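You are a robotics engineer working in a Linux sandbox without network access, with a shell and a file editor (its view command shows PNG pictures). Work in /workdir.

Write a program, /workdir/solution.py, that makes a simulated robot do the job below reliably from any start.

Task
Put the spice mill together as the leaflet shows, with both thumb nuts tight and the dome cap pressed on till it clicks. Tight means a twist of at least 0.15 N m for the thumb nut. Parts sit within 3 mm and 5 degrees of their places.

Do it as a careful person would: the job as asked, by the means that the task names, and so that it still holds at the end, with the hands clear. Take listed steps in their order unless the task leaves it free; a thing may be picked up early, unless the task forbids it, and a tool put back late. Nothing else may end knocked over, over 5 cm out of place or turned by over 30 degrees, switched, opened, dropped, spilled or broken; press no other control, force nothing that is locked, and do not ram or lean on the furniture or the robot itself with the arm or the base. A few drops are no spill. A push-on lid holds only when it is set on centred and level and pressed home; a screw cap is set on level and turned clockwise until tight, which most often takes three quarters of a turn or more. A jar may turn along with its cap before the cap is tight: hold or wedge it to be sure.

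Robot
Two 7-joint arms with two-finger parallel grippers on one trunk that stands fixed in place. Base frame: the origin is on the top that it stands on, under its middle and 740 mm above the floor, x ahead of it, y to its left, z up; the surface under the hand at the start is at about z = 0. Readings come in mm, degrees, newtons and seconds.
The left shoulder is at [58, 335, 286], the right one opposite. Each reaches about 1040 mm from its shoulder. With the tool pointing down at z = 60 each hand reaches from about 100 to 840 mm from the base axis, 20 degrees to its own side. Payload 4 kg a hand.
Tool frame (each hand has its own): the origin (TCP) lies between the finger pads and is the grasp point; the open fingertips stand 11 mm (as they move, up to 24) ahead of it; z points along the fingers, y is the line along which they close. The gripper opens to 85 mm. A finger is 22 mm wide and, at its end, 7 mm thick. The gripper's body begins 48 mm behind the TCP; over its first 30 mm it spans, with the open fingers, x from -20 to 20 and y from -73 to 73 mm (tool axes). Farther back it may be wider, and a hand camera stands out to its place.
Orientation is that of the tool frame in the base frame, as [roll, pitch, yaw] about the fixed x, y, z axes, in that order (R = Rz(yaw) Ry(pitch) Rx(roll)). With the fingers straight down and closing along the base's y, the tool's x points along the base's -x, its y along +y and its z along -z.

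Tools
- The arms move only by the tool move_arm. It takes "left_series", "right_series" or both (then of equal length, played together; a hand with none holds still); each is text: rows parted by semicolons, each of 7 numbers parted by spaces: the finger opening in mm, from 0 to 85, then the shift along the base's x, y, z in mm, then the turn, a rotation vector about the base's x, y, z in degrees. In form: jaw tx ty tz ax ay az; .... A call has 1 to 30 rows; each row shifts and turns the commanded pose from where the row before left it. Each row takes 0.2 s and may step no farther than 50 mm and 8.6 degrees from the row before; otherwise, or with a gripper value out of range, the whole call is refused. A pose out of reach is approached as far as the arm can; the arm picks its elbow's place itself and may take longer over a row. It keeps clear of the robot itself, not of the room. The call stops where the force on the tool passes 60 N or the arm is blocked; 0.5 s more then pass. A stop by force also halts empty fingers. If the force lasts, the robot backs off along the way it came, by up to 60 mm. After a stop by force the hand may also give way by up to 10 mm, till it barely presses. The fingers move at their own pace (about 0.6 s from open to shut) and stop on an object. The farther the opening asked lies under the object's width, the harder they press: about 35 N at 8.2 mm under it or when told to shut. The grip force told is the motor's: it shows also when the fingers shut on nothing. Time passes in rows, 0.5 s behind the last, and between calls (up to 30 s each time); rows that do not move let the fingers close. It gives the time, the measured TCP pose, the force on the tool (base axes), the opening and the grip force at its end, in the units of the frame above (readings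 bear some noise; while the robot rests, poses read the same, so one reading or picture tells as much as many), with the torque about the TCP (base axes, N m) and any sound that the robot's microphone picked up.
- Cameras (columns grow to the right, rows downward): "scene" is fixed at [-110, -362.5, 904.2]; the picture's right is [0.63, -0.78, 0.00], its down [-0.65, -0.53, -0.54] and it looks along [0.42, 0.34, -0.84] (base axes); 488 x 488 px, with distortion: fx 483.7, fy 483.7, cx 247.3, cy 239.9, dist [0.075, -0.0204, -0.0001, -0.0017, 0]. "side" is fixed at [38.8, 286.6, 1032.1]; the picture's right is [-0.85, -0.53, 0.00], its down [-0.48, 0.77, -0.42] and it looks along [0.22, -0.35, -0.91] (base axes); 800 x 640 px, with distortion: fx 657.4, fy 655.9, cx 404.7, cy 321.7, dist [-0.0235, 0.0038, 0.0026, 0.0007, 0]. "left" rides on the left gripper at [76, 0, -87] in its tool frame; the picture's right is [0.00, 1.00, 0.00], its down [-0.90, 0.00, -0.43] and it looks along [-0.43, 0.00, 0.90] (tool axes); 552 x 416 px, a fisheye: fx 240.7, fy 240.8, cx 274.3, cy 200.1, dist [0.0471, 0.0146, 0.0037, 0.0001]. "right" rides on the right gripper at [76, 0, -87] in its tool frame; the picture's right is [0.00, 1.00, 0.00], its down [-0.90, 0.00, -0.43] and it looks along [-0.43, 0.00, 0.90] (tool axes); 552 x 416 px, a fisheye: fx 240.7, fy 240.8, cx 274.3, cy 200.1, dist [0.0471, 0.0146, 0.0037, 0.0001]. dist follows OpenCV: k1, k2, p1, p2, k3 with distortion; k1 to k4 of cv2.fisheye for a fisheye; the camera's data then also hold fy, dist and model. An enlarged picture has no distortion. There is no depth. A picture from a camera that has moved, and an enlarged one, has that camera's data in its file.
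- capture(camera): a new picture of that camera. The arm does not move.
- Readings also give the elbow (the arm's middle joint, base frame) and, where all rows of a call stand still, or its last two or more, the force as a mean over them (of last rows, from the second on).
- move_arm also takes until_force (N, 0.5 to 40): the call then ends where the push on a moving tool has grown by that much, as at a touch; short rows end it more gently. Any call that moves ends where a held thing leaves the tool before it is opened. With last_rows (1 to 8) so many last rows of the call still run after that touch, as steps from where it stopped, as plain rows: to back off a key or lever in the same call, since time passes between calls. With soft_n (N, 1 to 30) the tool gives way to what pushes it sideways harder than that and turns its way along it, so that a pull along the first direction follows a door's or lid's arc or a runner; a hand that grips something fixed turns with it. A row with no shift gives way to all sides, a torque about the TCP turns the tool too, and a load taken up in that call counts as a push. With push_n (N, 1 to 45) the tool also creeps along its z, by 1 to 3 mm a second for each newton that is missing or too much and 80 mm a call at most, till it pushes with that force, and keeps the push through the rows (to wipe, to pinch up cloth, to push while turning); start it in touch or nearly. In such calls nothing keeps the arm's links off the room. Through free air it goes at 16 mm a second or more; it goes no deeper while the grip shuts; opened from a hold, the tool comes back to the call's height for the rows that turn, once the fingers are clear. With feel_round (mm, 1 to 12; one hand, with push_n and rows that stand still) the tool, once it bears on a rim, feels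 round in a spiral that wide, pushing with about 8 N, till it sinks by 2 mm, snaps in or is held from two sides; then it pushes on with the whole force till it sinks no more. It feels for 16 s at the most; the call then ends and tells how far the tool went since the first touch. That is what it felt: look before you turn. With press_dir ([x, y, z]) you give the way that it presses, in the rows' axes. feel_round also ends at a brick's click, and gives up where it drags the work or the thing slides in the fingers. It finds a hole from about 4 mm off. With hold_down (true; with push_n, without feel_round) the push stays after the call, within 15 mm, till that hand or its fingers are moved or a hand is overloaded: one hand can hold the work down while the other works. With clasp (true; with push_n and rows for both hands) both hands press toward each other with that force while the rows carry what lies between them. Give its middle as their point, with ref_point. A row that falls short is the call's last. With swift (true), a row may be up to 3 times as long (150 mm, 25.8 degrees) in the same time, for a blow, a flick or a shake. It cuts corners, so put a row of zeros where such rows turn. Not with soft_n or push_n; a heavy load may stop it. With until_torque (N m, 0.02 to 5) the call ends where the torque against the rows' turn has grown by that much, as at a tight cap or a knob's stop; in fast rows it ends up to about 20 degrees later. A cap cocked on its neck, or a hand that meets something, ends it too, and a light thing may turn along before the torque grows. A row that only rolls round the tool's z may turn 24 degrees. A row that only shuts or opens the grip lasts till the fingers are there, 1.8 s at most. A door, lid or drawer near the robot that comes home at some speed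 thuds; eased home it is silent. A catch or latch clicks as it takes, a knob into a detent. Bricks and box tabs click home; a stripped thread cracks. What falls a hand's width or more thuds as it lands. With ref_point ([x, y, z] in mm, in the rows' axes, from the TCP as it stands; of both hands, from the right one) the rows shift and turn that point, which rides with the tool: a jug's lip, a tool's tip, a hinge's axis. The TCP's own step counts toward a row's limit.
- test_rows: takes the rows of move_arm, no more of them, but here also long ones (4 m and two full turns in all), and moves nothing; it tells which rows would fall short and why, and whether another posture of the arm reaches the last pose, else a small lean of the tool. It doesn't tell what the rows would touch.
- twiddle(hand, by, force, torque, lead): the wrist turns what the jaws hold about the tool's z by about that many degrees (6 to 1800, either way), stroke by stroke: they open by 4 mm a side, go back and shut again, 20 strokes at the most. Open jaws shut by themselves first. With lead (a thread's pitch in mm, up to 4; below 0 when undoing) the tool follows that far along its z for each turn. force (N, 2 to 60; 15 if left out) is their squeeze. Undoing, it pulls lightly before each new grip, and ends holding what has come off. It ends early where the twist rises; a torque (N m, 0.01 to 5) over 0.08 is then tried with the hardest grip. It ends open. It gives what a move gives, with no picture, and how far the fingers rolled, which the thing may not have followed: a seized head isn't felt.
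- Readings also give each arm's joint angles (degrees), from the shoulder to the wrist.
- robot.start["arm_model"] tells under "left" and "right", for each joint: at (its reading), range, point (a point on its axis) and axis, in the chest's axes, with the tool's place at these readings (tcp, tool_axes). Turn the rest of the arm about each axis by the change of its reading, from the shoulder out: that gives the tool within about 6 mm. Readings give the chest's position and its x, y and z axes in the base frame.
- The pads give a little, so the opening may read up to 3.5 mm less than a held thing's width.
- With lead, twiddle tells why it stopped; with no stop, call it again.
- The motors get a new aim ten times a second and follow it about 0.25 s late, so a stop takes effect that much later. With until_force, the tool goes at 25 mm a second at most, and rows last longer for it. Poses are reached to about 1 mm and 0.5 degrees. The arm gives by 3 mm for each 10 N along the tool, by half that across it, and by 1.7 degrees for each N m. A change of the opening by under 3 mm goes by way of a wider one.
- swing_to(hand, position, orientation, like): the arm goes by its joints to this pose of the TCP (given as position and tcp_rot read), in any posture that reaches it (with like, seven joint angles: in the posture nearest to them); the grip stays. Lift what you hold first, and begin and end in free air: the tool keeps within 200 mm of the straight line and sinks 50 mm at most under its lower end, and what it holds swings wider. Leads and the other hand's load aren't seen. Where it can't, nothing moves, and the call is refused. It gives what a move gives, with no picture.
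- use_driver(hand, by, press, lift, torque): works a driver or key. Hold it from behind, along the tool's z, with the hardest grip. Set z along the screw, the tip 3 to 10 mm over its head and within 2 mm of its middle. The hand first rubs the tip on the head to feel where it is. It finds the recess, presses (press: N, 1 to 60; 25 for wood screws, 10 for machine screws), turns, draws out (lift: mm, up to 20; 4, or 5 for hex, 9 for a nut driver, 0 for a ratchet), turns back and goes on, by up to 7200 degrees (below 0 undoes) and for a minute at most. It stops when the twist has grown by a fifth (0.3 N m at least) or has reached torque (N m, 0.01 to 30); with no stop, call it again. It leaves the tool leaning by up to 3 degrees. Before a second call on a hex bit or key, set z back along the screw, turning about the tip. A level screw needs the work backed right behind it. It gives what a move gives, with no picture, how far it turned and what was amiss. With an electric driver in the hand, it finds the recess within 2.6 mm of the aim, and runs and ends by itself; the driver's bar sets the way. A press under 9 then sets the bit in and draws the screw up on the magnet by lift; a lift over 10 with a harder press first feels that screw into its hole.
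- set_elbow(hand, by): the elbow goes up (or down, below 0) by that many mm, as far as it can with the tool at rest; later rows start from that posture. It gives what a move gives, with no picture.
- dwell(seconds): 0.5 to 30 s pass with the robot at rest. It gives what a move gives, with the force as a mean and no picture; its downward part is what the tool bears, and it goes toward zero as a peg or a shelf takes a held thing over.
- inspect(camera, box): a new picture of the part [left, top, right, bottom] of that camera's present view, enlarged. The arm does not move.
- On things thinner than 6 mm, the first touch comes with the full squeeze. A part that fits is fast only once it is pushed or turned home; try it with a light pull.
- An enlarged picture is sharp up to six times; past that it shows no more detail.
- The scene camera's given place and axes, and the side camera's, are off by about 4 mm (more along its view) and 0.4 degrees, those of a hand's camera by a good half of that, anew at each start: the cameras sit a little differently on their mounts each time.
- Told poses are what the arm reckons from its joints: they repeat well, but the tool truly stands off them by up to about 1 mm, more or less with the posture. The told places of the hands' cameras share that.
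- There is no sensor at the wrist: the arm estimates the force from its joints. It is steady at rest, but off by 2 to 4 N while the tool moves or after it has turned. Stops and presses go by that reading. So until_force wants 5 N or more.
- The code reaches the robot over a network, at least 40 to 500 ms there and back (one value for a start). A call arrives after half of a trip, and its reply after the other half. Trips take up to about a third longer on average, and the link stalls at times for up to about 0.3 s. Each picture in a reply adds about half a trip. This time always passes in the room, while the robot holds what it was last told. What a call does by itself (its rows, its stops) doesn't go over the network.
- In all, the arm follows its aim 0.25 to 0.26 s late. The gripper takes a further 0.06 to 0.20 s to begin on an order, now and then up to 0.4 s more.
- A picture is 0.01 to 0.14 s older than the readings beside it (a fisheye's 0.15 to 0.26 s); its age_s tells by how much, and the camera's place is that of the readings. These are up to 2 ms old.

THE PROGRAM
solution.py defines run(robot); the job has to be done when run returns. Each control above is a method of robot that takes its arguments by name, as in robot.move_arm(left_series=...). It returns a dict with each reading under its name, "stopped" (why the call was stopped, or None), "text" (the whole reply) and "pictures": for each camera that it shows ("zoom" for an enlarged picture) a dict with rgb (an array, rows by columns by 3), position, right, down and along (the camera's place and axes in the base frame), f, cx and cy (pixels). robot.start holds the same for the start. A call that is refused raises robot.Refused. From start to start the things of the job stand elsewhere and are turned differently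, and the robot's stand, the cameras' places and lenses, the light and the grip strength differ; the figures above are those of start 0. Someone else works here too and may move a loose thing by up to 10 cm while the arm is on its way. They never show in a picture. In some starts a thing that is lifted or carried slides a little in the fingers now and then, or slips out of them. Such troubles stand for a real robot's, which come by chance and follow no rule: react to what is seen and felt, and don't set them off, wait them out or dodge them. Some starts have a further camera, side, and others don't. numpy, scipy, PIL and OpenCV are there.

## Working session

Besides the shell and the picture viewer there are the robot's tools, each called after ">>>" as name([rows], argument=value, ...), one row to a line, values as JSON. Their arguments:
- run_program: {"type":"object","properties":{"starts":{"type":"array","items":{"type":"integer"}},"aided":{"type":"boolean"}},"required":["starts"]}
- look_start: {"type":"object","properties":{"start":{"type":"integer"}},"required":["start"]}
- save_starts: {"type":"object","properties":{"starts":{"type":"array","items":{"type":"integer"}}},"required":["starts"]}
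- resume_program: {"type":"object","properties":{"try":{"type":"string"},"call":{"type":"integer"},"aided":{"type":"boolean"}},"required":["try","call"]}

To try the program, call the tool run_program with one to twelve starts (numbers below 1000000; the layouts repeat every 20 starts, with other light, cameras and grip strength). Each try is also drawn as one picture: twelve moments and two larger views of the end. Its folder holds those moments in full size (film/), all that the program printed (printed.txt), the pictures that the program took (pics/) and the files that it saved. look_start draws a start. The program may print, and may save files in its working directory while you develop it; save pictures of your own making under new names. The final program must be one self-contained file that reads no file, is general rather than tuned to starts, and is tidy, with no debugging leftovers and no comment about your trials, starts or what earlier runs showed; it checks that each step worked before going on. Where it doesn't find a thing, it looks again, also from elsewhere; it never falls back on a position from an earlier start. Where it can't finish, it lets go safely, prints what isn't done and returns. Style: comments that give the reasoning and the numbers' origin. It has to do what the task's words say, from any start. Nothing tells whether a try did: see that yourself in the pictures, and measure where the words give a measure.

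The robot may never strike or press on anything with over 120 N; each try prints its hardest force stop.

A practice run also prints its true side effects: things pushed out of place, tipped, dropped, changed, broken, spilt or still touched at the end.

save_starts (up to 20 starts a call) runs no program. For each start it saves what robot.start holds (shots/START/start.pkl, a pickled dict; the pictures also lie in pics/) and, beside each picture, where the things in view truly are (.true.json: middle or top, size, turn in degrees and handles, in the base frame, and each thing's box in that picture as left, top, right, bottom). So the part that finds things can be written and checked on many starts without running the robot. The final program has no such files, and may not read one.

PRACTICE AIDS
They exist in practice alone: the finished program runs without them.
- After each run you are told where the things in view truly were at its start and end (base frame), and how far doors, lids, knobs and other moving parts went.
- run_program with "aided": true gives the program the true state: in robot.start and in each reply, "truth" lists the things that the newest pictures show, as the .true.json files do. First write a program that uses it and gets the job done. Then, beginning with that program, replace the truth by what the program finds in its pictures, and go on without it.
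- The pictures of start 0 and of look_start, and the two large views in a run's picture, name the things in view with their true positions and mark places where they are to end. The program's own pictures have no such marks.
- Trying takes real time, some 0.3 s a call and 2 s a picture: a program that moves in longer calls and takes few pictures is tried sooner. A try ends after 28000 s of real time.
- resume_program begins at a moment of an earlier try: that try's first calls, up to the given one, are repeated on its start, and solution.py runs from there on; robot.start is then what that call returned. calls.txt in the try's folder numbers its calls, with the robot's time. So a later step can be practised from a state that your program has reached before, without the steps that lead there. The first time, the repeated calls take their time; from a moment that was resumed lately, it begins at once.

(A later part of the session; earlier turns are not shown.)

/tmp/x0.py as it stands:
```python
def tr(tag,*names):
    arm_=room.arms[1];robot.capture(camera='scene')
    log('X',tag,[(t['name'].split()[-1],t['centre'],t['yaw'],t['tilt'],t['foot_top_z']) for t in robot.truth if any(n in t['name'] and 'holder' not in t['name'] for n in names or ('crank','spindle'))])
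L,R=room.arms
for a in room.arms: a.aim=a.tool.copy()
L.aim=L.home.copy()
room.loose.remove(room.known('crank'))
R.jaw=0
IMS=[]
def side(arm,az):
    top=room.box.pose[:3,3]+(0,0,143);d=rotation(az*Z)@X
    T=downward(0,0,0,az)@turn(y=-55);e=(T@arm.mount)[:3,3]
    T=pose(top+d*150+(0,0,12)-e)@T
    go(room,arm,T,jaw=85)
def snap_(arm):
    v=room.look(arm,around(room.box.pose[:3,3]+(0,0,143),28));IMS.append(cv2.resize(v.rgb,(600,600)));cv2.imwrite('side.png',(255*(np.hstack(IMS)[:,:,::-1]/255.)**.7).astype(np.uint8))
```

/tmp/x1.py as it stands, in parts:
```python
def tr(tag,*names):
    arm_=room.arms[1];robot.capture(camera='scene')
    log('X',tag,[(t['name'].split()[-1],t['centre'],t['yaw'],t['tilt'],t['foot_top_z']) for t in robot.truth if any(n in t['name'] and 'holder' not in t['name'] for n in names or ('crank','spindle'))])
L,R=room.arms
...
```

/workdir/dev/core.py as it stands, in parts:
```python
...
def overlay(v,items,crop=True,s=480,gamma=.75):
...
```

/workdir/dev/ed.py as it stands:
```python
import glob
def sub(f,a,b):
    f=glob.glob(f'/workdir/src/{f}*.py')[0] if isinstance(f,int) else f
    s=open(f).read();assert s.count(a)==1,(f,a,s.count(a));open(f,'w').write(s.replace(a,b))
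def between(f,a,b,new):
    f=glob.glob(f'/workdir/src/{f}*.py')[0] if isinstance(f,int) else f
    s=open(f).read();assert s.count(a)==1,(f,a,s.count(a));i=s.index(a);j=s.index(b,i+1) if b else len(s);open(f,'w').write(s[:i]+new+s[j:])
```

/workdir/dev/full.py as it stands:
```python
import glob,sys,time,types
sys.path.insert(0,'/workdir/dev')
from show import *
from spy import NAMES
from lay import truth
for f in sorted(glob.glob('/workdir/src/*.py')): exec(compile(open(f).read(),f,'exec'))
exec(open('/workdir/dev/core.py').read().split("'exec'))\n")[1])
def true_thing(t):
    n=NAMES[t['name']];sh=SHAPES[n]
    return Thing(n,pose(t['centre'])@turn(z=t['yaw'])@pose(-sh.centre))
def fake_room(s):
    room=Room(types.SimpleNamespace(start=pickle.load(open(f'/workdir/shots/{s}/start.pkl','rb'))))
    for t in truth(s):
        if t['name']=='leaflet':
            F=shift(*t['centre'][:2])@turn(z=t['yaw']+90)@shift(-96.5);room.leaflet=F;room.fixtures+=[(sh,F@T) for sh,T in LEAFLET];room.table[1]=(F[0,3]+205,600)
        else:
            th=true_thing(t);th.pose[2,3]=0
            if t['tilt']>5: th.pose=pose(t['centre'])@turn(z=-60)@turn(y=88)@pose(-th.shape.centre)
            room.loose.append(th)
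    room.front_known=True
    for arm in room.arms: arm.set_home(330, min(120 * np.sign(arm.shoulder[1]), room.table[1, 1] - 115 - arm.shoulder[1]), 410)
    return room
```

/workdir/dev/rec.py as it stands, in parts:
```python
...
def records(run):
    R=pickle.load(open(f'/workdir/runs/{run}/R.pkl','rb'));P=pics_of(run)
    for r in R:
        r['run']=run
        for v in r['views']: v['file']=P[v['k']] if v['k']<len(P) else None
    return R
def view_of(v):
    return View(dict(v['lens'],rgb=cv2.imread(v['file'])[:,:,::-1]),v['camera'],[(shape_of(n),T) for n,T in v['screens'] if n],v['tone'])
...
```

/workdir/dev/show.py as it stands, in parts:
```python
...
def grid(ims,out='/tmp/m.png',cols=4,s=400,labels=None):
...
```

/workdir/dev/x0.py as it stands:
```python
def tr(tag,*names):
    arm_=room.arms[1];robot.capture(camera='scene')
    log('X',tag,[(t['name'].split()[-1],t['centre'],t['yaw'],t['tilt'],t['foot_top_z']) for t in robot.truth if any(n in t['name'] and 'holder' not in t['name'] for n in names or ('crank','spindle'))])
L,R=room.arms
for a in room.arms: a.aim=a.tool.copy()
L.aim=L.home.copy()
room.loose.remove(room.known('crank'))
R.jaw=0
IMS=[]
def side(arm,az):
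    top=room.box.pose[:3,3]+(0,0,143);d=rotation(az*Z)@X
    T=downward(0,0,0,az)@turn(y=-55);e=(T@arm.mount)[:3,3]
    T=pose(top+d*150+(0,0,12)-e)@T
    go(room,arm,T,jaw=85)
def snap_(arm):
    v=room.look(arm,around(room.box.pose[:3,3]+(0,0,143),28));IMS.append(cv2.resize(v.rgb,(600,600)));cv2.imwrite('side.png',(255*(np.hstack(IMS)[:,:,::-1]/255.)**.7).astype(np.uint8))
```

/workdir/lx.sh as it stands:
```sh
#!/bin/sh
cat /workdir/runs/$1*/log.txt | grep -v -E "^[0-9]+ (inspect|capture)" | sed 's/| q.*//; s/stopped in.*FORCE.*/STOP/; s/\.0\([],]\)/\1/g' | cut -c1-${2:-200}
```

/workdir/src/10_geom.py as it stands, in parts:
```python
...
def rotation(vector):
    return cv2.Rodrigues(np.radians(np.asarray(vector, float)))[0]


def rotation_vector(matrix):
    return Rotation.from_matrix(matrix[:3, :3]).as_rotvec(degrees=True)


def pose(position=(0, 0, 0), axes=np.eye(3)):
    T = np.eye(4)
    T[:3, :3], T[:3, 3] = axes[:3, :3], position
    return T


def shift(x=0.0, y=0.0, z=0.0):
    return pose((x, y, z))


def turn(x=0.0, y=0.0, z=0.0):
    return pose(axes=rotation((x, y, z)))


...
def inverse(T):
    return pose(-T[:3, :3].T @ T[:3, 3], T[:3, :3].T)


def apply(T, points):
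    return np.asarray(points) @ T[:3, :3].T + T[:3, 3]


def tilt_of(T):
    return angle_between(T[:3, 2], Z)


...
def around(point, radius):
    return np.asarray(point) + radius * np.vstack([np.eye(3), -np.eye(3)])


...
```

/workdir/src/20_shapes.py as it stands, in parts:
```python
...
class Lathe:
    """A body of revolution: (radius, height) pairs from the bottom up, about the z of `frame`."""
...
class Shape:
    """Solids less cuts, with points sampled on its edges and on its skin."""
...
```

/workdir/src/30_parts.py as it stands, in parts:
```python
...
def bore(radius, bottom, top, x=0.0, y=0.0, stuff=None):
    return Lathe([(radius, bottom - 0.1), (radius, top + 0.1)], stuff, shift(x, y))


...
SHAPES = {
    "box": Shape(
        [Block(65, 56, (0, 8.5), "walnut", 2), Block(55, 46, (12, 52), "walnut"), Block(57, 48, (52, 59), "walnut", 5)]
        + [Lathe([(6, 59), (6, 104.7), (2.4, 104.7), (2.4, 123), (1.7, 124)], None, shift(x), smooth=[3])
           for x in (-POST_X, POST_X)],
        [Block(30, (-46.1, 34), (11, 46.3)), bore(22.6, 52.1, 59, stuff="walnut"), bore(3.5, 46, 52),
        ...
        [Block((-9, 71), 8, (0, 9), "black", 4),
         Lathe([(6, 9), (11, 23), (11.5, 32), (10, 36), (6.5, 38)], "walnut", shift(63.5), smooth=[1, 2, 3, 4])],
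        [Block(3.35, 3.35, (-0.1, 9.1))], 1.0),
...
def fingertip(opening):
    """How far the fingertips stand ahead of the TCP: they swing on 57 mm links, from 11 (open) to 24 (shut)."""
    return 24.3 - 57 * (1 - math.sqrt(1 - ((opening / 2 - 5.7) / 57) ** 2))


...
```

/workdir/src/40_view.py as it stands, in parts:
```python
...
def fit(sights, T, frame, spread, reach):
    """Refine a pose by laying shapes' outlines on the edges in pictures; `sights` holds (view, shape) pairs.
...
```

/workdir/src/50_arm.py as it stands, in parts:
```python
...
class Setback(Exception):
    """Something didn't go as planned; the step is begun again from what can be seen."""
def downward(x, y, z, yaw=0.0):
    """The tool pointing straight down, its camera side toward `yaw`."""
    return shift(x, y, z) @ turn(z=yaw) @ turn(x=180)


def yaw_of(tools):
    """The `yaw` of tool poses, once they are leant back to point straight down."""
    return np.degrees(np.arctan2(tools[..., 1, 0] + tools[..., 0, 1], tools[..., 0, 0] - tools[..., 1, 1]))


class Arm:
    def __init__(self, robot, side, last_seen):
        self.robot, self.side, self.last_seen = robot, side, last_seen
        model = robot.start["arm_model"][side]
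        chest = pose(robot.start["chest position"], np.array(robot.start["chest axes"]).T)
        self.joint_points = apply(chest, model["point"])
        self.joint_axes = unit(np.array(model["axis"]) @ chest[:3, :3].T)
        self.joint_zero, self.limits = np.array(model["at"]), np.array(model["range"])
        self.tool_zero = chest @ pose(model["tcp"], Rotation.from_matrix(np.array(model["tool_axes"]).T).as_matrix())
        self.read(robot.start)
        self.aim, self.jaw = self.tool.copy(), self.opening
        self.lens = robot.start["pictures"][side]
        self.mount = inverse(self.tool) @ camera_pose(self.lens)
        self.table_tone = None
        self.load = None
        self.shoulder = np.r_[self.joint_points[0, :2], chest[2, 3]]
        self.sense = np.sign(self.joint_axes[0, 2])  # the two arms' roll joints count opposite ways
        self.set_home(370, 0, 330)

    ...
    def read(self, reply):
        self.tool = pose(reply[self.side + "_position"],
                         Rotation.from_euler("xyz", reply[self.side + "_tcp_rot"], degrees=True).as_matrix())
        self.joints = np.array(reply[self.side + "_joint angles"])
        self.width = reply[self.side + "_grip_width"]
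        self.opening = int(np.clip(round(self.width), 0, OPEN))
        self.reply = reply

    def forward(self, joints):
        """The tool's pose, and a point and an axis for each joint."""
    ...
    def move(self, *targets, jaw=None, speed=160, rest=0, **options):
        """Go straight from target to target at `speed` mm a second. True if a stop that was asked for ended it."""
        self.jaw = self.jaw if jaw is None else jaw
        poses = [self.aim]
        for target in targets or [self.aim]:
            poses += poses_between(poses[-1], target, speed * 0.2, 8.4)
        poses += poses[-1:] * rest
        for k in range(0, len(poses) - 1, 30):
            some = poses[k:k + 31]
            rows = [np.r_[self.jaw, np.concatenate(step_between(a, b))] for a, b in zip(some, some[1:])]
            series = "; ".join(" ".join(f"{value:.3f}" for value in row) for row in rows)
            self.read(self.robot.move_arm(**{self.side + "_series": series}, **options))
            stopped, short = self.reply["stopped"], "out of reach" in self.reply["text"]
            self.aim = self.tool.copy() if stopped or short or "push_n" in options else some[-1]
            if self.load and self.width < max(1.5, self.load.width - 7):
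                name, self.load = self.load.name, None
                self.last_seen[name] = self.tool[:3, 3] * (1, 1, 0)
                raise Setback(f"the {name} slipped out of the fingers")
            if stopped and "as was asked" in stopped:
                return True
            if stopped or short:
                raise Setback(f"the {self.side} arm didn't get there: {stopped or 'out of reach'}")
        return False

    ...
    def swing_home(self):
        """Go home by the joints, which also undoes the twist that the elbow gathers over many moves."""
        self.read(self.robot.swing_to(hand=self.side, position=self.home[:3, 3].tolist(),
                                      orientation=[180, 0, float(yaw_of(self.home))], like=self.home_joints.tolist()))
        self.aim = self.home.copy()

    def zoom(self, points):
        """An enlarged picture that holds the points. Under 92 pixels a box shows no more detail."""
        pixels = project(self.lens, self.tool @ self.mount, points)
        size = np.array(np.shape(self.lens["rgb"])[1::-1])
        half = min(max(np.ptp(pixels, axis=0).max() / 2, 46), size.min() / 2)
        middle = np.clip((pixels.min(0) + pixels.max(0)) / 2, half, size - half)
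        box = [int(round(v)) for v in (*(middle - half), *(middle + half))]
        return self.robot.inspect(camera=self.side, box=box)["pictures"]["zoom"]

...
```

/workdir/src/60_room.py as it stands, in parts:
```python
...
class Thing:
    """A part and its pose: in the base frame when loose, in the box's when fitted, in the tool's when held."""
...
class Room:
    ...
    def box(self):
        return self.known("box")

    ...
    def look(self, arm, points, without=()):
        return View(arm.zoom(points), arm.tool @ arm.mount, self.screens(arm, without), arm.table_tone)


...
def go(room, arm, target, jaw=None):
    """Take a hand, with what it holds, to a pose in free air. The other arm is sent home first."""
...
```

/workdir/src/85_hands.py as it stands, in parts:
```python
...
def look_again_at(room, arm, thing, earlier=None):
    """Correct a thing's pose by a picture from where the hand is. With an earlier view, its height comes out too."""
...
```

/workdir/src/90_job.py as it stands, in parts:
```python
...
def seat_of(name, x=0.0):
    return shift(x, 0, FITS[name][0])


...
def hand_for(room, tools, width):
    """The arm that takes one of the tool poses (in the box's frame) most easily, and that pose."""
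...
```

```bash
cd /workdir; ./lx.sh 030 200
```

```text
X start [('spindle', [296, 30, 100], 137, 0, [46, 154]), ('crank', [320, 53, 155], 45, 1, [135, 175])]
333 mo r  t1011 326.9,44.7,164.2 180,-1.6,-155.1 F0.5,-0.2,0.8 Mz-0.12 w16/34  
X spun -20 [('spindle', [296, 29, 100], 123, 0, [46, 154]), ('crank', [326, 44, 157], 25, 1, [137, 177])]
335 mo r  t1014 326.2,44.6,196 180,-1.6,-155.1 F2.2,-0.7,-0.3 Mz-0.09 w16/35  
X lifted [('spindle', [296, 29, 100], 122, 0, [47, 154]), ('crank', [326, 44, 189], 25, 1, [169, 209])]
337 mo r until_force=12.0 t1015 331.1,34.6,197.1 -179.9,0.2,-172.6 F-2.2,1.4,0.7 Mz-0.04 w16/35  
338 mo r until_force=12.0 t1017 349.6,7.3,196.7 -179.9,0.2,-172.5 F-0.1,-2.7,-2.8 Mz-0.06 w16/35  
340 mo r until_force=12.0 t1021 342.3,66.2,196.6 -179.9,0.1,-172.5 F-0.8,1.2,2.6 Mz0.01 w16/35  
  FIT square_yaw SQUARE 2 0.73 [-0.53  0.11 -0.17] [  0.   -0.  -10.1] 
  FIT square_yaw SQUARE 2 0.58 [ 0.29  0.08 -0.01] [ 0.   0.  -3.7] 
  FIT square_yaw SQUARE 2 0.67 [-0.69 -0.12  0.22] [ 0.  -0.   0.7] 
  FIT square_yaw SQUARE 2 0.66 [-0.69 -0.08 -0.1 ] [ 0.  -0.  -4.5] 
  FIT square_yaw SQUARE 2 0.65 [-0.7  -0.01  0.29] [ 0.  -0.   2.5] 
  FIT square_yaw SQUARE 2 0.90 [-0.85 -0.15 -0.15] [ 0.  -0.  19.8] 
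  FIT square_yaw SQUARE 2 0.92 [-0.91 -0.21 -0.3 ] [ 0.  -0.   9.8] 
  FIT square_yaw SQUARE 2 0.93 [-0.91 -0.2  -0.32] [ 0.  -0.   0.2] 
  FIT square_yaw SQUARE 2 0.93 [-0.9  -0.18 -0.26] [ 0.  -0.  -9.3] 
  SQUARE 25.71521590498952
342 mo r until_force=12.0 t1024 325.3,48.9,186.4 -179.8,0,-147.2 F0.1,1.1,-1.9 Mz0.23 w16/34  
  FIT look_again_at box 1 0.93 [-0.61  0.31 -0.  ] [ 0.   0.  -0.1] err[ 0.3  0.6 -0.5] yaw7 tilt0
  FIT look_in_hand crank 1 0.91 [-0.72 -0.01  1.21] [ 0.   0.3 -0.1] err[ 0.1  0.7 -0.3] yaw33 tilt0
> feel_onto
345 mo r  t1025 323.5,48.2,186 179.8,0.2,-147.3 F0.5,1.1,-2.1 Mz0.26 w16/35  
346 mo r until_force=6.0 t1030 323.7,48.3,163.2 179.8,-0.1,-147.2 F0.1,-0.7,-1.3 Mz0.07 w16/35 STOP
X on 0 [('spindle', [296, 29, 100], 122, 0, [47, 154]), ('crank', [323, 48, 156], 33, 0, [137, 175])]
348 mo r  t1033 328.2,38.3,164.6 179.9,-0.1,-167.2 F1.1,-2.2,-0.6 Mz-0.12 w16/35  
X spun -20 [('spindle', [296, 30, 100], 112, 0, [47, 154]), ('crank', [328, 38, 158], 13, 0, [138, 177])]
350 mo r  t1036 328.2,38.1,196.8 179.9,-0.1,-167.2 F1.2,-2.7,0.8 Mz-0.26 w16/35  
X lifted [('spindle', [296, 30, 100], 111, 0, [47, 154]), ('crank', [328, 37, 190], 13, 0, [170, 209])]
352 mo r until_force=12.0 t1037 330.1,35,196.8 180,-0.1,-172.7 F-1.1,0.7,0.1 Mz0.11 w16/35  
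353 mo r until_force=12.0 t1039 349.6,6.9,197.3 180,-0.1,-172.7 F-0.3,0,-1.8 Mz-0.12 w16/35  
355 mo r until_force=12.0 t1042 342.4,66.1,196.9 180,-0.2,-172.7 F-1.5,-0.4,0.4 Mz0.2 w16/35  
  FIT square_yaw SQUARE 2 0.68 [-0.33 -0.22 -0.54] [ 0.  -0.  -4.9] 
  FIT square_yaw SQUARE 2 0.71 [-0.35 -0.21 -0.55] [-0.   0.   5.5] 
  FIT square_yaw SQUARE 2 0.72 [-0.31 -0.23 -0.6 ] [-0.  -0.   3.9] 
  FIT square_yaw SQUARE 2 0.73 [-0.33 -0.19 -0.69] [0.  0.  4.6] 
  FIT square_yaw SQUARE 2 0.79 [-0.33 -0.17 -0.78] [ 0.  -0.   9.3] 
  FIT square_yaw SQUARE 2 0.91 [-0.28 -0.13 -0.83] [ 0.  -0.   8.7] 
  FIT square_yaw SQUARE 2 0.91 [-0.28 -0.12 -0.83] [ 0.  -0.  -0.8] 
  FIT square_yaw SQUARE 2 0.91 [-0.28 -0.12 -0.83] [  0.   -0.  -10.3] 
  FIT square_yaw SQUARE 2 0.91 [-0.28 -0.11 -0.86] [  0.   -0.  -19.6] 
  SQUARE 14.217223126108117
357 mo r until_force=12.0 t1045 326.4,44.7,188.2 179.9,0.5,-154.9 F1.4,0.6,0.5 Mz-0.1 w16/35  
  FIT look_again_at box 1 0.99 [-0.24  0.02 -0.  ] [-0. -0. -0.] err[ 0.   0.6 -0.5] yaw7 tilt0
  FIT look_in_hand crank 1 0.88 [-0.26  0.02  0.8 ] [ 0.  -1.2 -0. ] err[ 0.3  0.7 -1.3] yaw25 tilt0
> feel_onto
360 mo r  t1047 326.2,45.2,187 -179.9,-0.7,-154.9 F1.8,0,-0.7 Mz-0.08 w16/35  
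361 mo r until_force=6.0 t1052 326.5,44.4,162.5 180,-0.8,-154.9 F-1.1,0.2,2.5 Mz0.19 w16/34  
X on 4 [('spindle', [296, 30, 100], 111, 0, [47, 154]), ('crank', [326, 44, 155], 25, 1, [136, 175])]
363 mo r  t1055 329.5,33.9,162.4 -179.8,-1,-174.8 F0.1,1.4,-1.2 Mz-0.04 w16/34  
X spun -20 [('spindle', [296, 30, 100], 103, 0, [46, 154]), ('crank', [329, 33, 155], 5, 1, [136, 175])]
365 mo r  t1057 329.1,33.5,194.2 -179.8,-1,-174.8 F-0.8,0.8,-0.5 Mz-0.07 w16/35  
X lifted [('spindle', [296, 30, 100], 102, 0, [47, 154]), ('crank', [329, 33, 187], 5, 1, [167, 207])]
367 mo r until_force=12.0 t1058 329.4,34.4,197.1 -179.8,0.3,-172.9 F0.5,0.1,0.4 Mz0.03 w16/35  
368 mo r until_force=12.0 t1061 349.2,6.9,196.8 -179.8,0.3,-173 F-0.7,-0.1,-1.5 Mz0.14 w16/35  
370 mo r until_force=12.0 t1064 341.8,65.9,196.5 -179.8,0.3,-173 F1,-1.1,-0.7 Mz-0.15 w16/35  
  FIT square_yaw SQUARE 2 0.70 [-0.15 -0.07 -0.28] [ 0.   0.  -5.6] 
  FIT square_yaw SQUARE 2 0.71 [-0.21 -0.09 -0.22] [0.  0.  2.6] 
  FIT square_yaw SQUARE 2 0.74 [-0.14 -0.07 -0.31] [0.  0.  3.6] 
  FIT square_yaw SQUARE 2 0.78 [-0.15 -0.06 -0.31] [0.  0.  7.4] 
  FIT square_yaw SQUARE 2 0.93 [-0.11 -0.04 -0.32] [ 0. -0. 10.] 
  FIT square_yaw SQUARE 2 0.93 [-0.11 -0.03 -0.33] [ 0.  -0.   0.5] 
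  FIT square_yaw SQUARE 2 0.93 [-0.1  -0.02 -0.34] [ 0. -0. -9.] 
  FIT square_yaw SQUARE 2 0.82 [-0.13 -0.03 -0.36] [  0.    0.  -13.5] 
  FIT square_yaw SQUARE 2 0.78 [-0.21  0.   -0.35] [ 0.   0.  -7.9] 
  SQUARE 4.960126320356672
372 mo r until_force=12.0 t1067 329.9,32.3,189.3 179.9,-0.7,-175.9 F0.6,0.2,-0.5 Mz-0.05 w16/35  
  FIT look_again_at box 1 1.00 [ 0.17  0.06 -0.  ] [ 0.  -0.   0.1] err[ 0.2  0.7 -0.5] yaw7 tilt0
  FIT look_in_hand crank 1 0.92 [-0.21  0.03  0.43] [ 0.  -0.5  0. ] err[ 0.7  0.4 -1.7] yaw4 tilt1
> feel_onto
375 mo r  t1069 329.9,32.3,188.9 179.9,-1.3,-175.9 F1.3,-0.2,-0.4 Mz-0.09 w16/34  
376 mo r until_force=6.0 t1074 329.9,32.7,162.1 179.9,-1.4,-175.9 F-0.2,0.3,3 Mz0.44 w16/35  
X on -8 [('spindle', [296, 30, 100], 101, 0, [47, 154]), ('crank', [329, 32, 155], 4, 2, [135, 175])]
378 mo r  t1077 329.1,21.1,162.1 -179.9,-1.4,164 F-1.7,1,-1.9 Mz0.06 w16/35  
X spun -20 [('spindle', [296, 30, 100], 81, 0, [47, 154]), ('crank', [329, 21, 155], -16, 2, [135, 175])]
380 mo r  t1079 328.5,21.3,194.7 -180,-1.3,164 F-0.8,1.2,-0.7 Mz0.02 w16/34  
X lifted [('spindle', [296, 29, 100], 81, 0, [47, 154]), ('crank', [328, 21, 187], -16, 2, [167, 208])]
382 mo r until_force=12.0 t1081 330.5,34.4,196.6 -179.9,0,-172.9 F-0.8,-0.8,-0.2 Mz0.18 w16/35  
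383 mo r until_force=12.0 t1083 349.8,6.3,196.5 -179.9,0,-173 F1.3,1.2,-0.6 Mz-0.08 w16/35  
385 mo r until_force=12.0 t1087 342.4,65.8,196.7 -179.9,0,-173 F-2,-0.5,0.2 Mz-0.16 w16/35  
  FIT square_yaw SQUARE 2 0.72 [-0.07 -0.19 -0.33] [0.  0.  6.2] 
  FIT square_yaw SQUARE 2 0.90 [-0.07 -0.3  -0.35] [ 0.   0.  14.4] 
  FIT square_yaw SQUARE 2 0.90 [-0.07 -0.29 -0.33] [0.  0.  5.7] 
  FIT square_yaw SQUARE 2 0.90 [-0.07 -0.28 -0.31] [ 0.   0.  -3.5] 
  FIT square_yaw SQUARE 2 0.90 [-0.06 -0.27 -0.31] [ -0.    0.  -12.5] 
  FIT square_yaw SQUARE 2 0.90 [-0.06 -0.24 -0.29] [  0.    0.  -20.7] 
  FIT square_yaw SQUARE 2 0.71 [-0.07 -0.21 -0.45] [0.  0.  2.9] 
  FIT square_yaw SQUARE 2 0.71 [-0.06 -0.2  -0.45] [ 0.   0.  -2.7] 
  FIT square_yaw SQUARE 2 0.72 [-0.17 -0.19 -0.28] [ 0.   0.  -2.4] 
  SQUARE -19.2524575628405
387 mo r until_force=12.0 t1090 296,62.8,188.3 -180,-1.3,-90.4 F3.2,1.7,-1.5 Mz0.42 w16/34  
  FIT look_again_at box 1 0.94 [-0.16 -0.53 -0.  ] [ 0.   0.  -0.2] err[ 0.   0.1 -0.5] yaw7 tilt0
  FIT look_in_hand crank 1 0.90 [ 0.11  0.04 -0.28] [-0.   0.5  0.1] err[-0.1  0.5 -1.4] yaw90 tilt2
> feel_onto
390 mo r  t1092 296.2,61.6,187.3 180,-0.8,-90.4 F2.6,2.3,-1.7 Mz0.5 w16/35  
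391 mo r until_force=6.0 t1095 296.2,62,179.5 180,-0.8,-90.4 F0,-2,2 Mz0.04 w16/35 STOP
392 mo r  t1095 296.8,61.6,183 180,-0.8,-90.5 F-0.8,-1.9,0.4 Mz-0.14 w16/35  
  FIT look_in_hand crank 1 0.89 [ 0.03 -0.   -0.08] [0.  0.1 0. ] err[ 0.7  0.3 -1.6] yaw90 tilt1
  FIT look_again_at box 1 0.96 [ 0.3  -0.06  0.  ] [ 0.  0. -0.] err[ 0.3  0.1 -0.5] yaw7 tilt0
395 mo r  t1097 296.6,63.4,182.9 180,-0.8,-90.4 F-0.9,-2.2,0.4 Mz-0.07 w16/35  
396 mo r until_force=6.0 t1102 296.7,63.7,162.5 180,-0.9,-90.4 F-1.2,1.1,5 Mz0.3 w16/35  
X on 12 [('spindle', [296, 29, 100], 82, 0, [46, 154]), ('crank', [296, 63, 155], 90, 1, [135, 175])]
END cpu 5
```

```bash
cd /workdir && ./lx.sh 023_start7 420 | grep " tw "; cat dev/x0.py > /tmp/x1.py && cat >> /tmp/x1.py <<'E'
R.move(jaw=26,rest=2);R.move(shift(z=60)@R.aim)
room.fitted.append(Thing('crank',seat_of('crank')@turn(z=38)))
knob=apply(room.box.pose@turn(z=40),(50,0,153));d=rotation(-43*Z)@X
T=downward(0,0,0,-43)@turn(y=-55);e=(T@R.mount)[:3,3]
go(room,R,pose(knob+d*160-e)@T,jaw=85)
v=room.look(R,around(knob,32));cv2.imwrite('side.png',(255*(v.rgb[:,:,::-1]/255.)**.7).astype(np.uint8))
fit([(v,SHAPES['crank'])],room.box.pose@seat_of('crank')@turn(z=40)@turn(y=8),room.box.pose@seat_of('crank'),[1,1,2,3,3,2],3)
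x=-42;width=23
arm,tool=hand_for(room,np.array([downward(x,0,120+fingertip(width),yaw) for yaw in range(0,360,30)]),width)
go(room,arm,room.box.pose@shift(z=25)@tool,jaw=33)
look_again_at(room,arm,room.box)
T_=lambda tag:tr(tag,'nut','box')
T_('start')
for by,tq in((-20,0.1),(-20,0.15),(60,0.25),(60,0.35),(60,0.5),(60,0.7)):
    arm.move(room.box.pose@tool,jaw=33,speed=30,rest=2)
    arm.read(robot.twiddle(hand=arm.side,by=by,torque=tq,lead=0.8*np.sign(by)));arm.aim=arm.tool.copy();T_((by,tq))
    look_again_at(room,arm,room.box)
E
```

```text
237 tw l by=1800 torque=0.25 lead=0.8 t548 254.2,23.7,142 -180,0.1,77.4 F1.5,1.1,7 Mz-0.21 w33.2/0 fingers rolled: 980.0 / strokes: 6 
244 tw l by=1800 torque=0.25 lead=0.8 t626 253.6,24.2,140.7 -179.4,0.5,77.2 F0.5,4.1,6.4 Mz-0.22 w35.2/0 fingers rolled: 980.0 / strokes: 6 
251 tw l by=1800 torque=0.25 lead=0.8 t658 253.7,24,144.7 -179.8,0,177.8 F-0.4,1.5,4.5 Mz-0.16 w35.2/0 fingers rolled: 211.0 / strokes: 3 / stopped: the twist at the wrist rose to the torque asked for 
289 tw l by=1800 torque=0.25 lead=0.8 t796 337.4,34.2,141.3 -179.6,-0.2,97.7 F0.9,3.5,6.3 Mz-0.07 w35.6/0 fingers rolled: 960.0 / strokes: 6 
296 tw l by=1800 torque=0.25 lead=0.8 t873 337.3,35.7,143.8 179.3,-0.1,96.7 F-0.6,1.1,7.7 Mz-0.1 w35.2/0 fingers rolled: 960.0 / strokes: 6 
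303 tw l by=1800 torque=0.25 lead=0.8 t915 338,34.3,143.2 179.9,0,-113.6 F-0.1,0.9,2.3 Mz-0.31 w35.2/0 fingers rolled: 253.0 / strokes: 4 / stopped: the twist at the wrist rose to the torque asked for 
```

>>> resume_program(try="023_start7", call=351, aided=true)

```text
start 7: the program ran to its end; ended at 1110 s after 34 calls; force stops 0; side effects: none; picture: runs/031_start7/film.png
truly, at the start (base frame, mm): wooden mill box middle [297.0, 27.0, 62.0], turned 8.0 degrees; little mill drawer middle [291.0, -133.0, 18.0], turned -88.0 degrees; grinding ring middle [117.0, 224.0, 10.0], turned -24.0 degrees; grinding spindle middle [242.0, 134.0, 54.0], turned 151.0 degrees; brass hopper middle [265.0, 252.0, 22.0], turned 76.0 degrees; bearing bridge middle [534.0, 270.0, 5.0], turned -156.0 degrees; steel collar middle [408.0, -71.0, 11.0], turned 77.0 degrees; mill crank middle [451.0, -146.0, 19.0], turned -121.0 degrees; thumb nut middle [431.0, -424.0, 7.0], turned 111.0 degrees; thumb nut middle [317.0, -235.0, 7.0], turned 154.0 degrees; dome cap middle [224.0, -229.0, 9.0], turned 95.0 degrees; spindle holder middle [390.0, 150.0, 8.0], turned -90.0 degrees; leaflet middle [608.0, -24.0, 133.0], turned -87.0 degrees
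truly, at the end (base frame, mm): wooden mill box middle [296.0, 30.0, 62.0], turned 7.0 degrees; little mill drawer middle [298.0, 10.0, 30.0], turned 7.0 degrees; grinding ring middle [296.0, 30.0, 62.0], turned 33.0 degrees; grinding spindle middle [296.0, 30.0, 101.0], turned 138.0 degrees; brass hopper middle [296.0, 30.0, 82.0], turned 47.0 degrees; bearing bridge middle [296.0, 30.0, 109.0], turned -173.0 degrees; steel collar middle [296.0, 30.0, 125.0], turned 79.0 degrees; mill crank middle [321.0, 57.0, 151.0], turned 48.0 degrees; thumb nut middle [338.0, 35.0, 121.0], turned 133.0 degrees; thumb nut middle [254.0, 24.0, 121.0], turned 142.0 degrees; dome cap middle [224.0, -229.0, 9.0], turned 95.0 degrees; spindle holder middle [390.0, 150.0, 8.0], turned -90.0 degrees; leaflet middle [608.0, -24.0, 133.0], turned -87.0 degrees
```

```bash
cd /workdir; ./lx.sh 031 420
```

```text
332 mo r  t1009 320,54.1,162.5 179.9,-1.6,-135.2 F0.4,-0.8,1.6 Mz0.2 w26/0  
333 mo r  t1010 319.9,54.1,223 179.9,-1.5,-135.2 F0.9,-0.5,-0.7 Mz-0.14 w26/0  
334 mo r  t1018 358.3,38.5,210.2 -142.4,25.9,18 F1.3,-1.2,-1.1 Mz-0.05 w85.2/0  
335 mo r  t1020 366.7,34.1,209.4 179.6,55,-43.3 F-0.2,1.5,2.5 Mz0.2 w85.2/0  
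336 mo r until_force=12.0 t1023 366.7,34.2,165.2 179.6,55,-43.2 F1.6,-1,-0.7 Mz0.15 w85.2/0  
  FIT <module> crank 1 0.90 [0.31 0.14 0.44] [ 0.2  0.8 -0.9] err[ 0.7 -0.1 -1.1] yaw46 tilt8
338 mo r  t1027 255.4,25.4,198.7 179.8,0.1,37.5 F-0.8,-3.5,-1.9 Mz-0.34 w33.2/0  
339 mo r until_force=12.0 t1029 256.1,24.9,167.9 179.8,0.1,37.4 F0.3,0.5,-0.2 Mz-0.03 w33.2/0  
  FIT look_again_at box 1 0.95 [ 0.1  -0.05 -0.  ] [-0.  -0.  -0.1] err[ 1.   0.2 -0.5] yaw7 tilt0
X start [('box', [296, 30, 62], 7, 0, [0, 124]), ('nut', [338, 35, 121], 134, 0, [114, 128]), ('nut', [255, 24, 121], 155, 0, [114, 128])]
342 mo r  t1032 255.9,25.3,143.2 179.8,0.1,37.4 F0.1,0.5,1.1 Mz0.1 w33.2/0  
343 tw r by=-20 torque=0.1 lead=-0.8 t1043 255.7,25.7,143.4 -179.9,0.1,42.3 F-1.8,-0.9,2.3 Mz0.07 w34.4/0 fingers rolled: -2.0 / strokes: 2 / stopped: the twist at the wrist rose to the torque asked for 
X (-20, 0.1) [('box', [296, 30, 62], 7, 0, [0, 124]), ('nut', [338, 35, 121], 134, 0, [114, 128]), ('nut', [255, 24, 121], 156, 0, [114, 128])]
  FIT look_again_at box 1 0.96 [-0.49 -0.29 -0.  ] [-0. -0. -0.] err[ 0.5 -0.1 -0.5] yaw7 tilt0
346 mo r  t1045 254.9,25.1,143.1 -179.9,0.1,36.9 F-1.4,-1.9,2.7 Mz-0.14 w33.2/0  
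347 tw r by=-20 torque=0.15 lead=-0.8 t1057 254.9,25.3,143.1 -179.9,0.1,45.3 F-0.8,-0.8,1.8 Mz0.03 w35.2/0 fingers rolled: -2.0 / strokes: 2 / stopped: the twist at the wrist rose to the torque asked for 
X (-20, 0.15) [('box', [296, 30, 62], 7, 0, [0, 124]), ('nut', [338, 35, 121], 134, 0, [114, 128]), ('nut', [255, 24, 121], 159, 0, [114, 128])]
  FIT look_again_at box 1 0.93 [-0.01  0.33 -0.  ] [-0.  -0.   0.1] err[ 0.5  0.3 -0.5] yaw7 tilt0
350 mo r  t1059 254.6,24.9,144.2 -179.9,0.1,37.1 F-0.3,-0.2,3 Mz-0.08 w33.6/0  
351 tw r by=60 torque=0.25 lead=0.8 t1070 254.7,24.8,144.2 179.9,0.1,36.2 F1.5,0.6,1.4 Mz-0.11 w35.2/0 fingers rolled: 2.0 / strokes: 2 / stopped: the twist at the wrist rose to the torque asked for 
X (60, 0.25) [('box', [296, 29, 62], 7, 0, [0, 124]), ('nut', [338, 35, 121], 134, 0, [114, 128]), ('nut', [255, 24, 121], 148, 0, [114, 128])]
  FIT look_again_at box 1 0.95 [ 0.01 -0.36 -0.  ] [-0.  -0.  -0.2] err[ 0.5  0.9 -0.5] yaw7 tilt0
354 mo r  t1072 254.8,25.1,143.8 179.9,0,37.1 F1.1,0,1 Mz-0.23 w33.2/0  
355 tw r by=60 torque=0.35 lead=0.8 t1083 254.7,24.8,143.7 179.8,0.1,29.8 F1.7,-0.2,0.6 Mz-0.12 w34.4/0 fingers rolled: 2.0 / strokes: 2 / stopped: the twist at the wrist rose to the torque asked for 
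X (60, 0.35) [('box', [296, 29, 62], 7, 0, [0, 124]), ('nut', [338, 35, 121], 134, 0, [114, 128]), ('nut', [255, 24, 121], 144, 0, [114, 128])]
  FIT look_again_at box 1 0.94 [ 0.04 -0.19 -0.  ] [-0.  -0.  -0.1] err[ 0.5  0.7 -0.5] yaw7 tilt0
358 mo r  t1085 254.6,25,143.8 179.9,0.1,36.8 F2.1,-0.5,1.7 Mz-0.02 w33.6/0  
359 tw r by=60 torque=0.5 lead=0.8 t1099 254.7,24.9,143.2 -179.7,0.2,-22 F-0.4,-1.3,1.6 Mz-0.29 w34.8/0 fingers rolled: 60.0 / strokes: 2 
X (60, 0.5) [('box', [296, 30, 62], 7, 0, [0, 124]), ('nut', [338, 35, 121], 133, 0, [114, 128]), ('nut', [254, 24, 121], 142, 0, [114, 128])]
  FIT look_again_at box 1 0.94 [-0.25  0.4  -0.  ] [ 0.  -0.  -0.2] err[ 0.3  0.1 -0.5] yaw7 tilt0
362 mo r  t1102 254.8,25.1,143.6 179.7,0,36.9 F-0.8,-0.1,1.3 Mz0.02 w32.8/0  
363 tw r by=60 torque=0.7 lead=0.8 t1109 254.5,25,143.3 -179.9,-0.3,-23.1 F-1.5,0.7,0.6 Mz0.02 w34.8/0 fingers rolled: 60.0 / strokes: 1 
X (60, 0.7) [('box', [296, 30, 62], 7, 0, [0, 124]), ('nut', [338, 35, 121], 133, 0, [114, 128]), ('nut', [254, 24, 121], 142, 0, [114, 128])]
  FIT look_again_at box 1 0.95 [ 0.02 -0.21 -0.  ] [ 0. -0. -0.] err[ 0.3 -0.1 -0.5] yaw7 tilt0
END cpu 2
```

View /workdir/runs/031_start7/side.png

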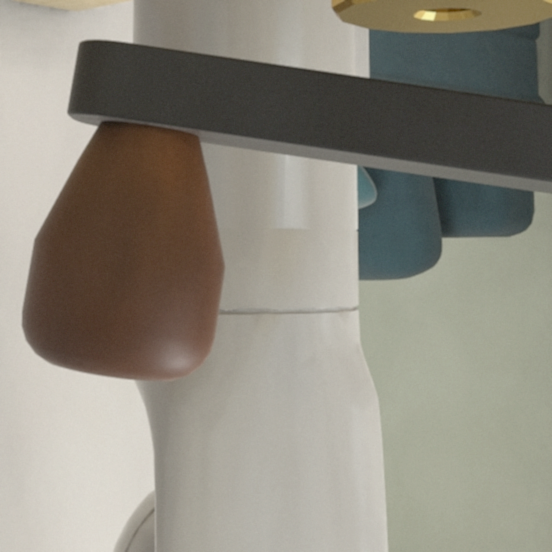

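```bash
cd /workdir && grep -h -o "heard: [a-z ,]*" runs/*/log.txt | sort | uniq -c; python - <<'E'
import sys;sys.path.insert(0,'dev')
from ed import *
sub(30,'[(6, 9), (11, 23), (11.5, 32), (10, 36), (6.5, 38)]','[(6, 9), (11, 23.5), (11.3, 32), (10, 35.8), (6.5, 38)]')
sub(50,'''        self.read(robot.start)
''','''        self.heard_click = False
        self.read(robot.start)
''')
sub(50,'''        self.reply = reply

''','''
    def call(self, control, **arguments):
        try:
            reply = getattr(self.robot, control)(**arguments)
        except self.robot.Refused as refusal:
            raise Setback(f"{control} was refused: {refusal}") from refusal
        self.read(reply)
        self.heard_click |= "snap" in reply["text"]
        return reply

''')
sub(50,'''            self.read(self.robot.move_arm(**{self.side + "_series": series}, **options))
            stopped, short = self.reply["stopped"], "out of reach" in self.reply["text"]
            self.aim = self.tool.copy() if stopped or short or "push_n" in options else some[-1]
''','''            reply = self.call("move_arm", **{self.side + "_series": series}, **options)
            stopped, short = reply["stopped"], "out of reach" in reply["text"]
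            self.aim = self.tool.copy() if stopped or short else some[-1]
''')
between(50,'        self.read(self.robot.swing_to','    def zoom','''        self.call("swing_to", hand=self.side, position=self.home[:3, 3].tolist(),
                  orientation=[180, 0, float(yaw_of(self.home))], like=self.home_joints.tolist())
        self.aim = self.home.copy()

    def twiddle(self, degrees, torque, lead):
        """Turn what is between the fingers clockwise. Gives how far they went till the torque came, if it did."""
        reply = self.call("twiddle", hand=self.side, by=degrees, torque=torque, lead=lead)
        self.aim, self.jaw = self.tool.copy(), self.opening
        return reply["fingers rolled"] if "rose to the torque" in reply["text"] else np.inf

''')
E
cd dev; python - <<'E'
from rec import *
import copy
new=Shape([Lathe([(9,0),(9,8.3),(9,11.6),(4.5,17)],"brass")],[bore(2.4,0,8)],0.6)
new2=Shape([Lathe([(9,0),(9,8),(8.9,11.2),(4.5,17)],"brass")],[bore(2.4,0,8)],0.6)
ims=[]
for run in('023_start7','026_start7','027_start7','028_start7','029_start7'):
  for r in records(run):
    if r['name']=='cap' and r['who']=='look_in_hand' and r['views'][0]['file']:
        v=view_of(r['views'][0]);o=[]
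        for sh in(SHAPES['cap'],new,new2):
            T,f=fit([(v,sh)],r['T'],r['frame'],r['spread'],r['reach']);D=inverse(r['frame'])@T@inverse(r['T'])@r['frame'];o+=[round(f,2),D[:3,3],round(tilt_of(T),1)]
        print(run,*o);ims.append(overlay(v,[(sh,T)]))
grid(ims,s=480,cols=3)
for run in('023_start7','023_start0','030_start7'):
  for r in [r for r in records(run) if r['name']=='crank' and r['who']=='look_in_hand'][::9 if run=='023_start0' else 1][:4]:
        v=view_of(r['views'][0]);T,f=fit([(v,SHAPES['crank'])],r['T'],r['frame'],r['spread'],r['reach']);D=inverse(r['frame'])@T@inverse(r['T'])@r['frame'];print(run,round(f,2),D[:3,3],rotation_vector(D))
E
```

```text
      6 heard: snap 
      2 heard: thud 
023_start7 0.94 [-0.94  0.05  0.95] 0.4 0.99 [-0.71  0.05  0.72] 0.7 0.98 [-1.02  0.06  1.18] 0.2
023_start7 0.95 [-0.54 -0.01  0.89] 1.5 0.99 [ 0.22  0.01 -0.17] 0.2 0.99 [-0.06  0.02  0.21] 0.4
026_start7 0.87 [-0.01  0.03  0.27] 0.4 0.97 [-0.31  0.    1.03] 1.1 0.96 [ 0.38  0.02 -0.33] 1.5
027_start7 0.85 [ 0.    0.01 -0.47] 0.2 0.98 [-0.32  0.02  0.33] 1.0 0.98 [ 0.31  0.02 -0.94] 1.4
028_start7 0.86 [-0.28 -0.02  1.05] 0.7 0.97 [-0.32 -0.05  1.35] 0.9 0.95 [ 0.3  -0.04  0.09] 1.2
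029_start7 0.85 [-0.21  0.04 -0.14] 4.8 0.97 [-0.56  0.04  1.72] 0.7 0.96 [0.14 0.04 0.33] 1.0
023_start7 0.95 [-0.56  0.04  1.51] [ 0.02 -1.47 -0.02]
023_start7 0.94 [ 0.1  -0.04 -0.67] [ 0.01  1.36 -0.06]
023_start0 0.75 [ 0.3   0.13 -0.72] [-0.08  0.33  0.07]
023_start0 0.75 [ 0.25 -0.02  0.11] [ 0.03 -0.43  0.04]
023_start0 0.76 [ 0.07 -0.04 -0.31] [-0.04  0.38 -0.03]
023_start0 0.73 [0.28 0.03 0.07] [-0.   -0.49 -0.03]
030_start7 0.92 [-0.72 -0.01  1.23] [ 0.02  0.37 -0.09]
030_start7 0.88 [-0.26  0.03  0.78] [ 0.01 -1.23 -0.03]
030_start7 0.91 [-0.2   0.03  0.43] [ 0.02 -0.49  0.01]
030_start7 0.9 [ 0.08  0.05 -0.22] [-0.02  0.49  0.08]
```

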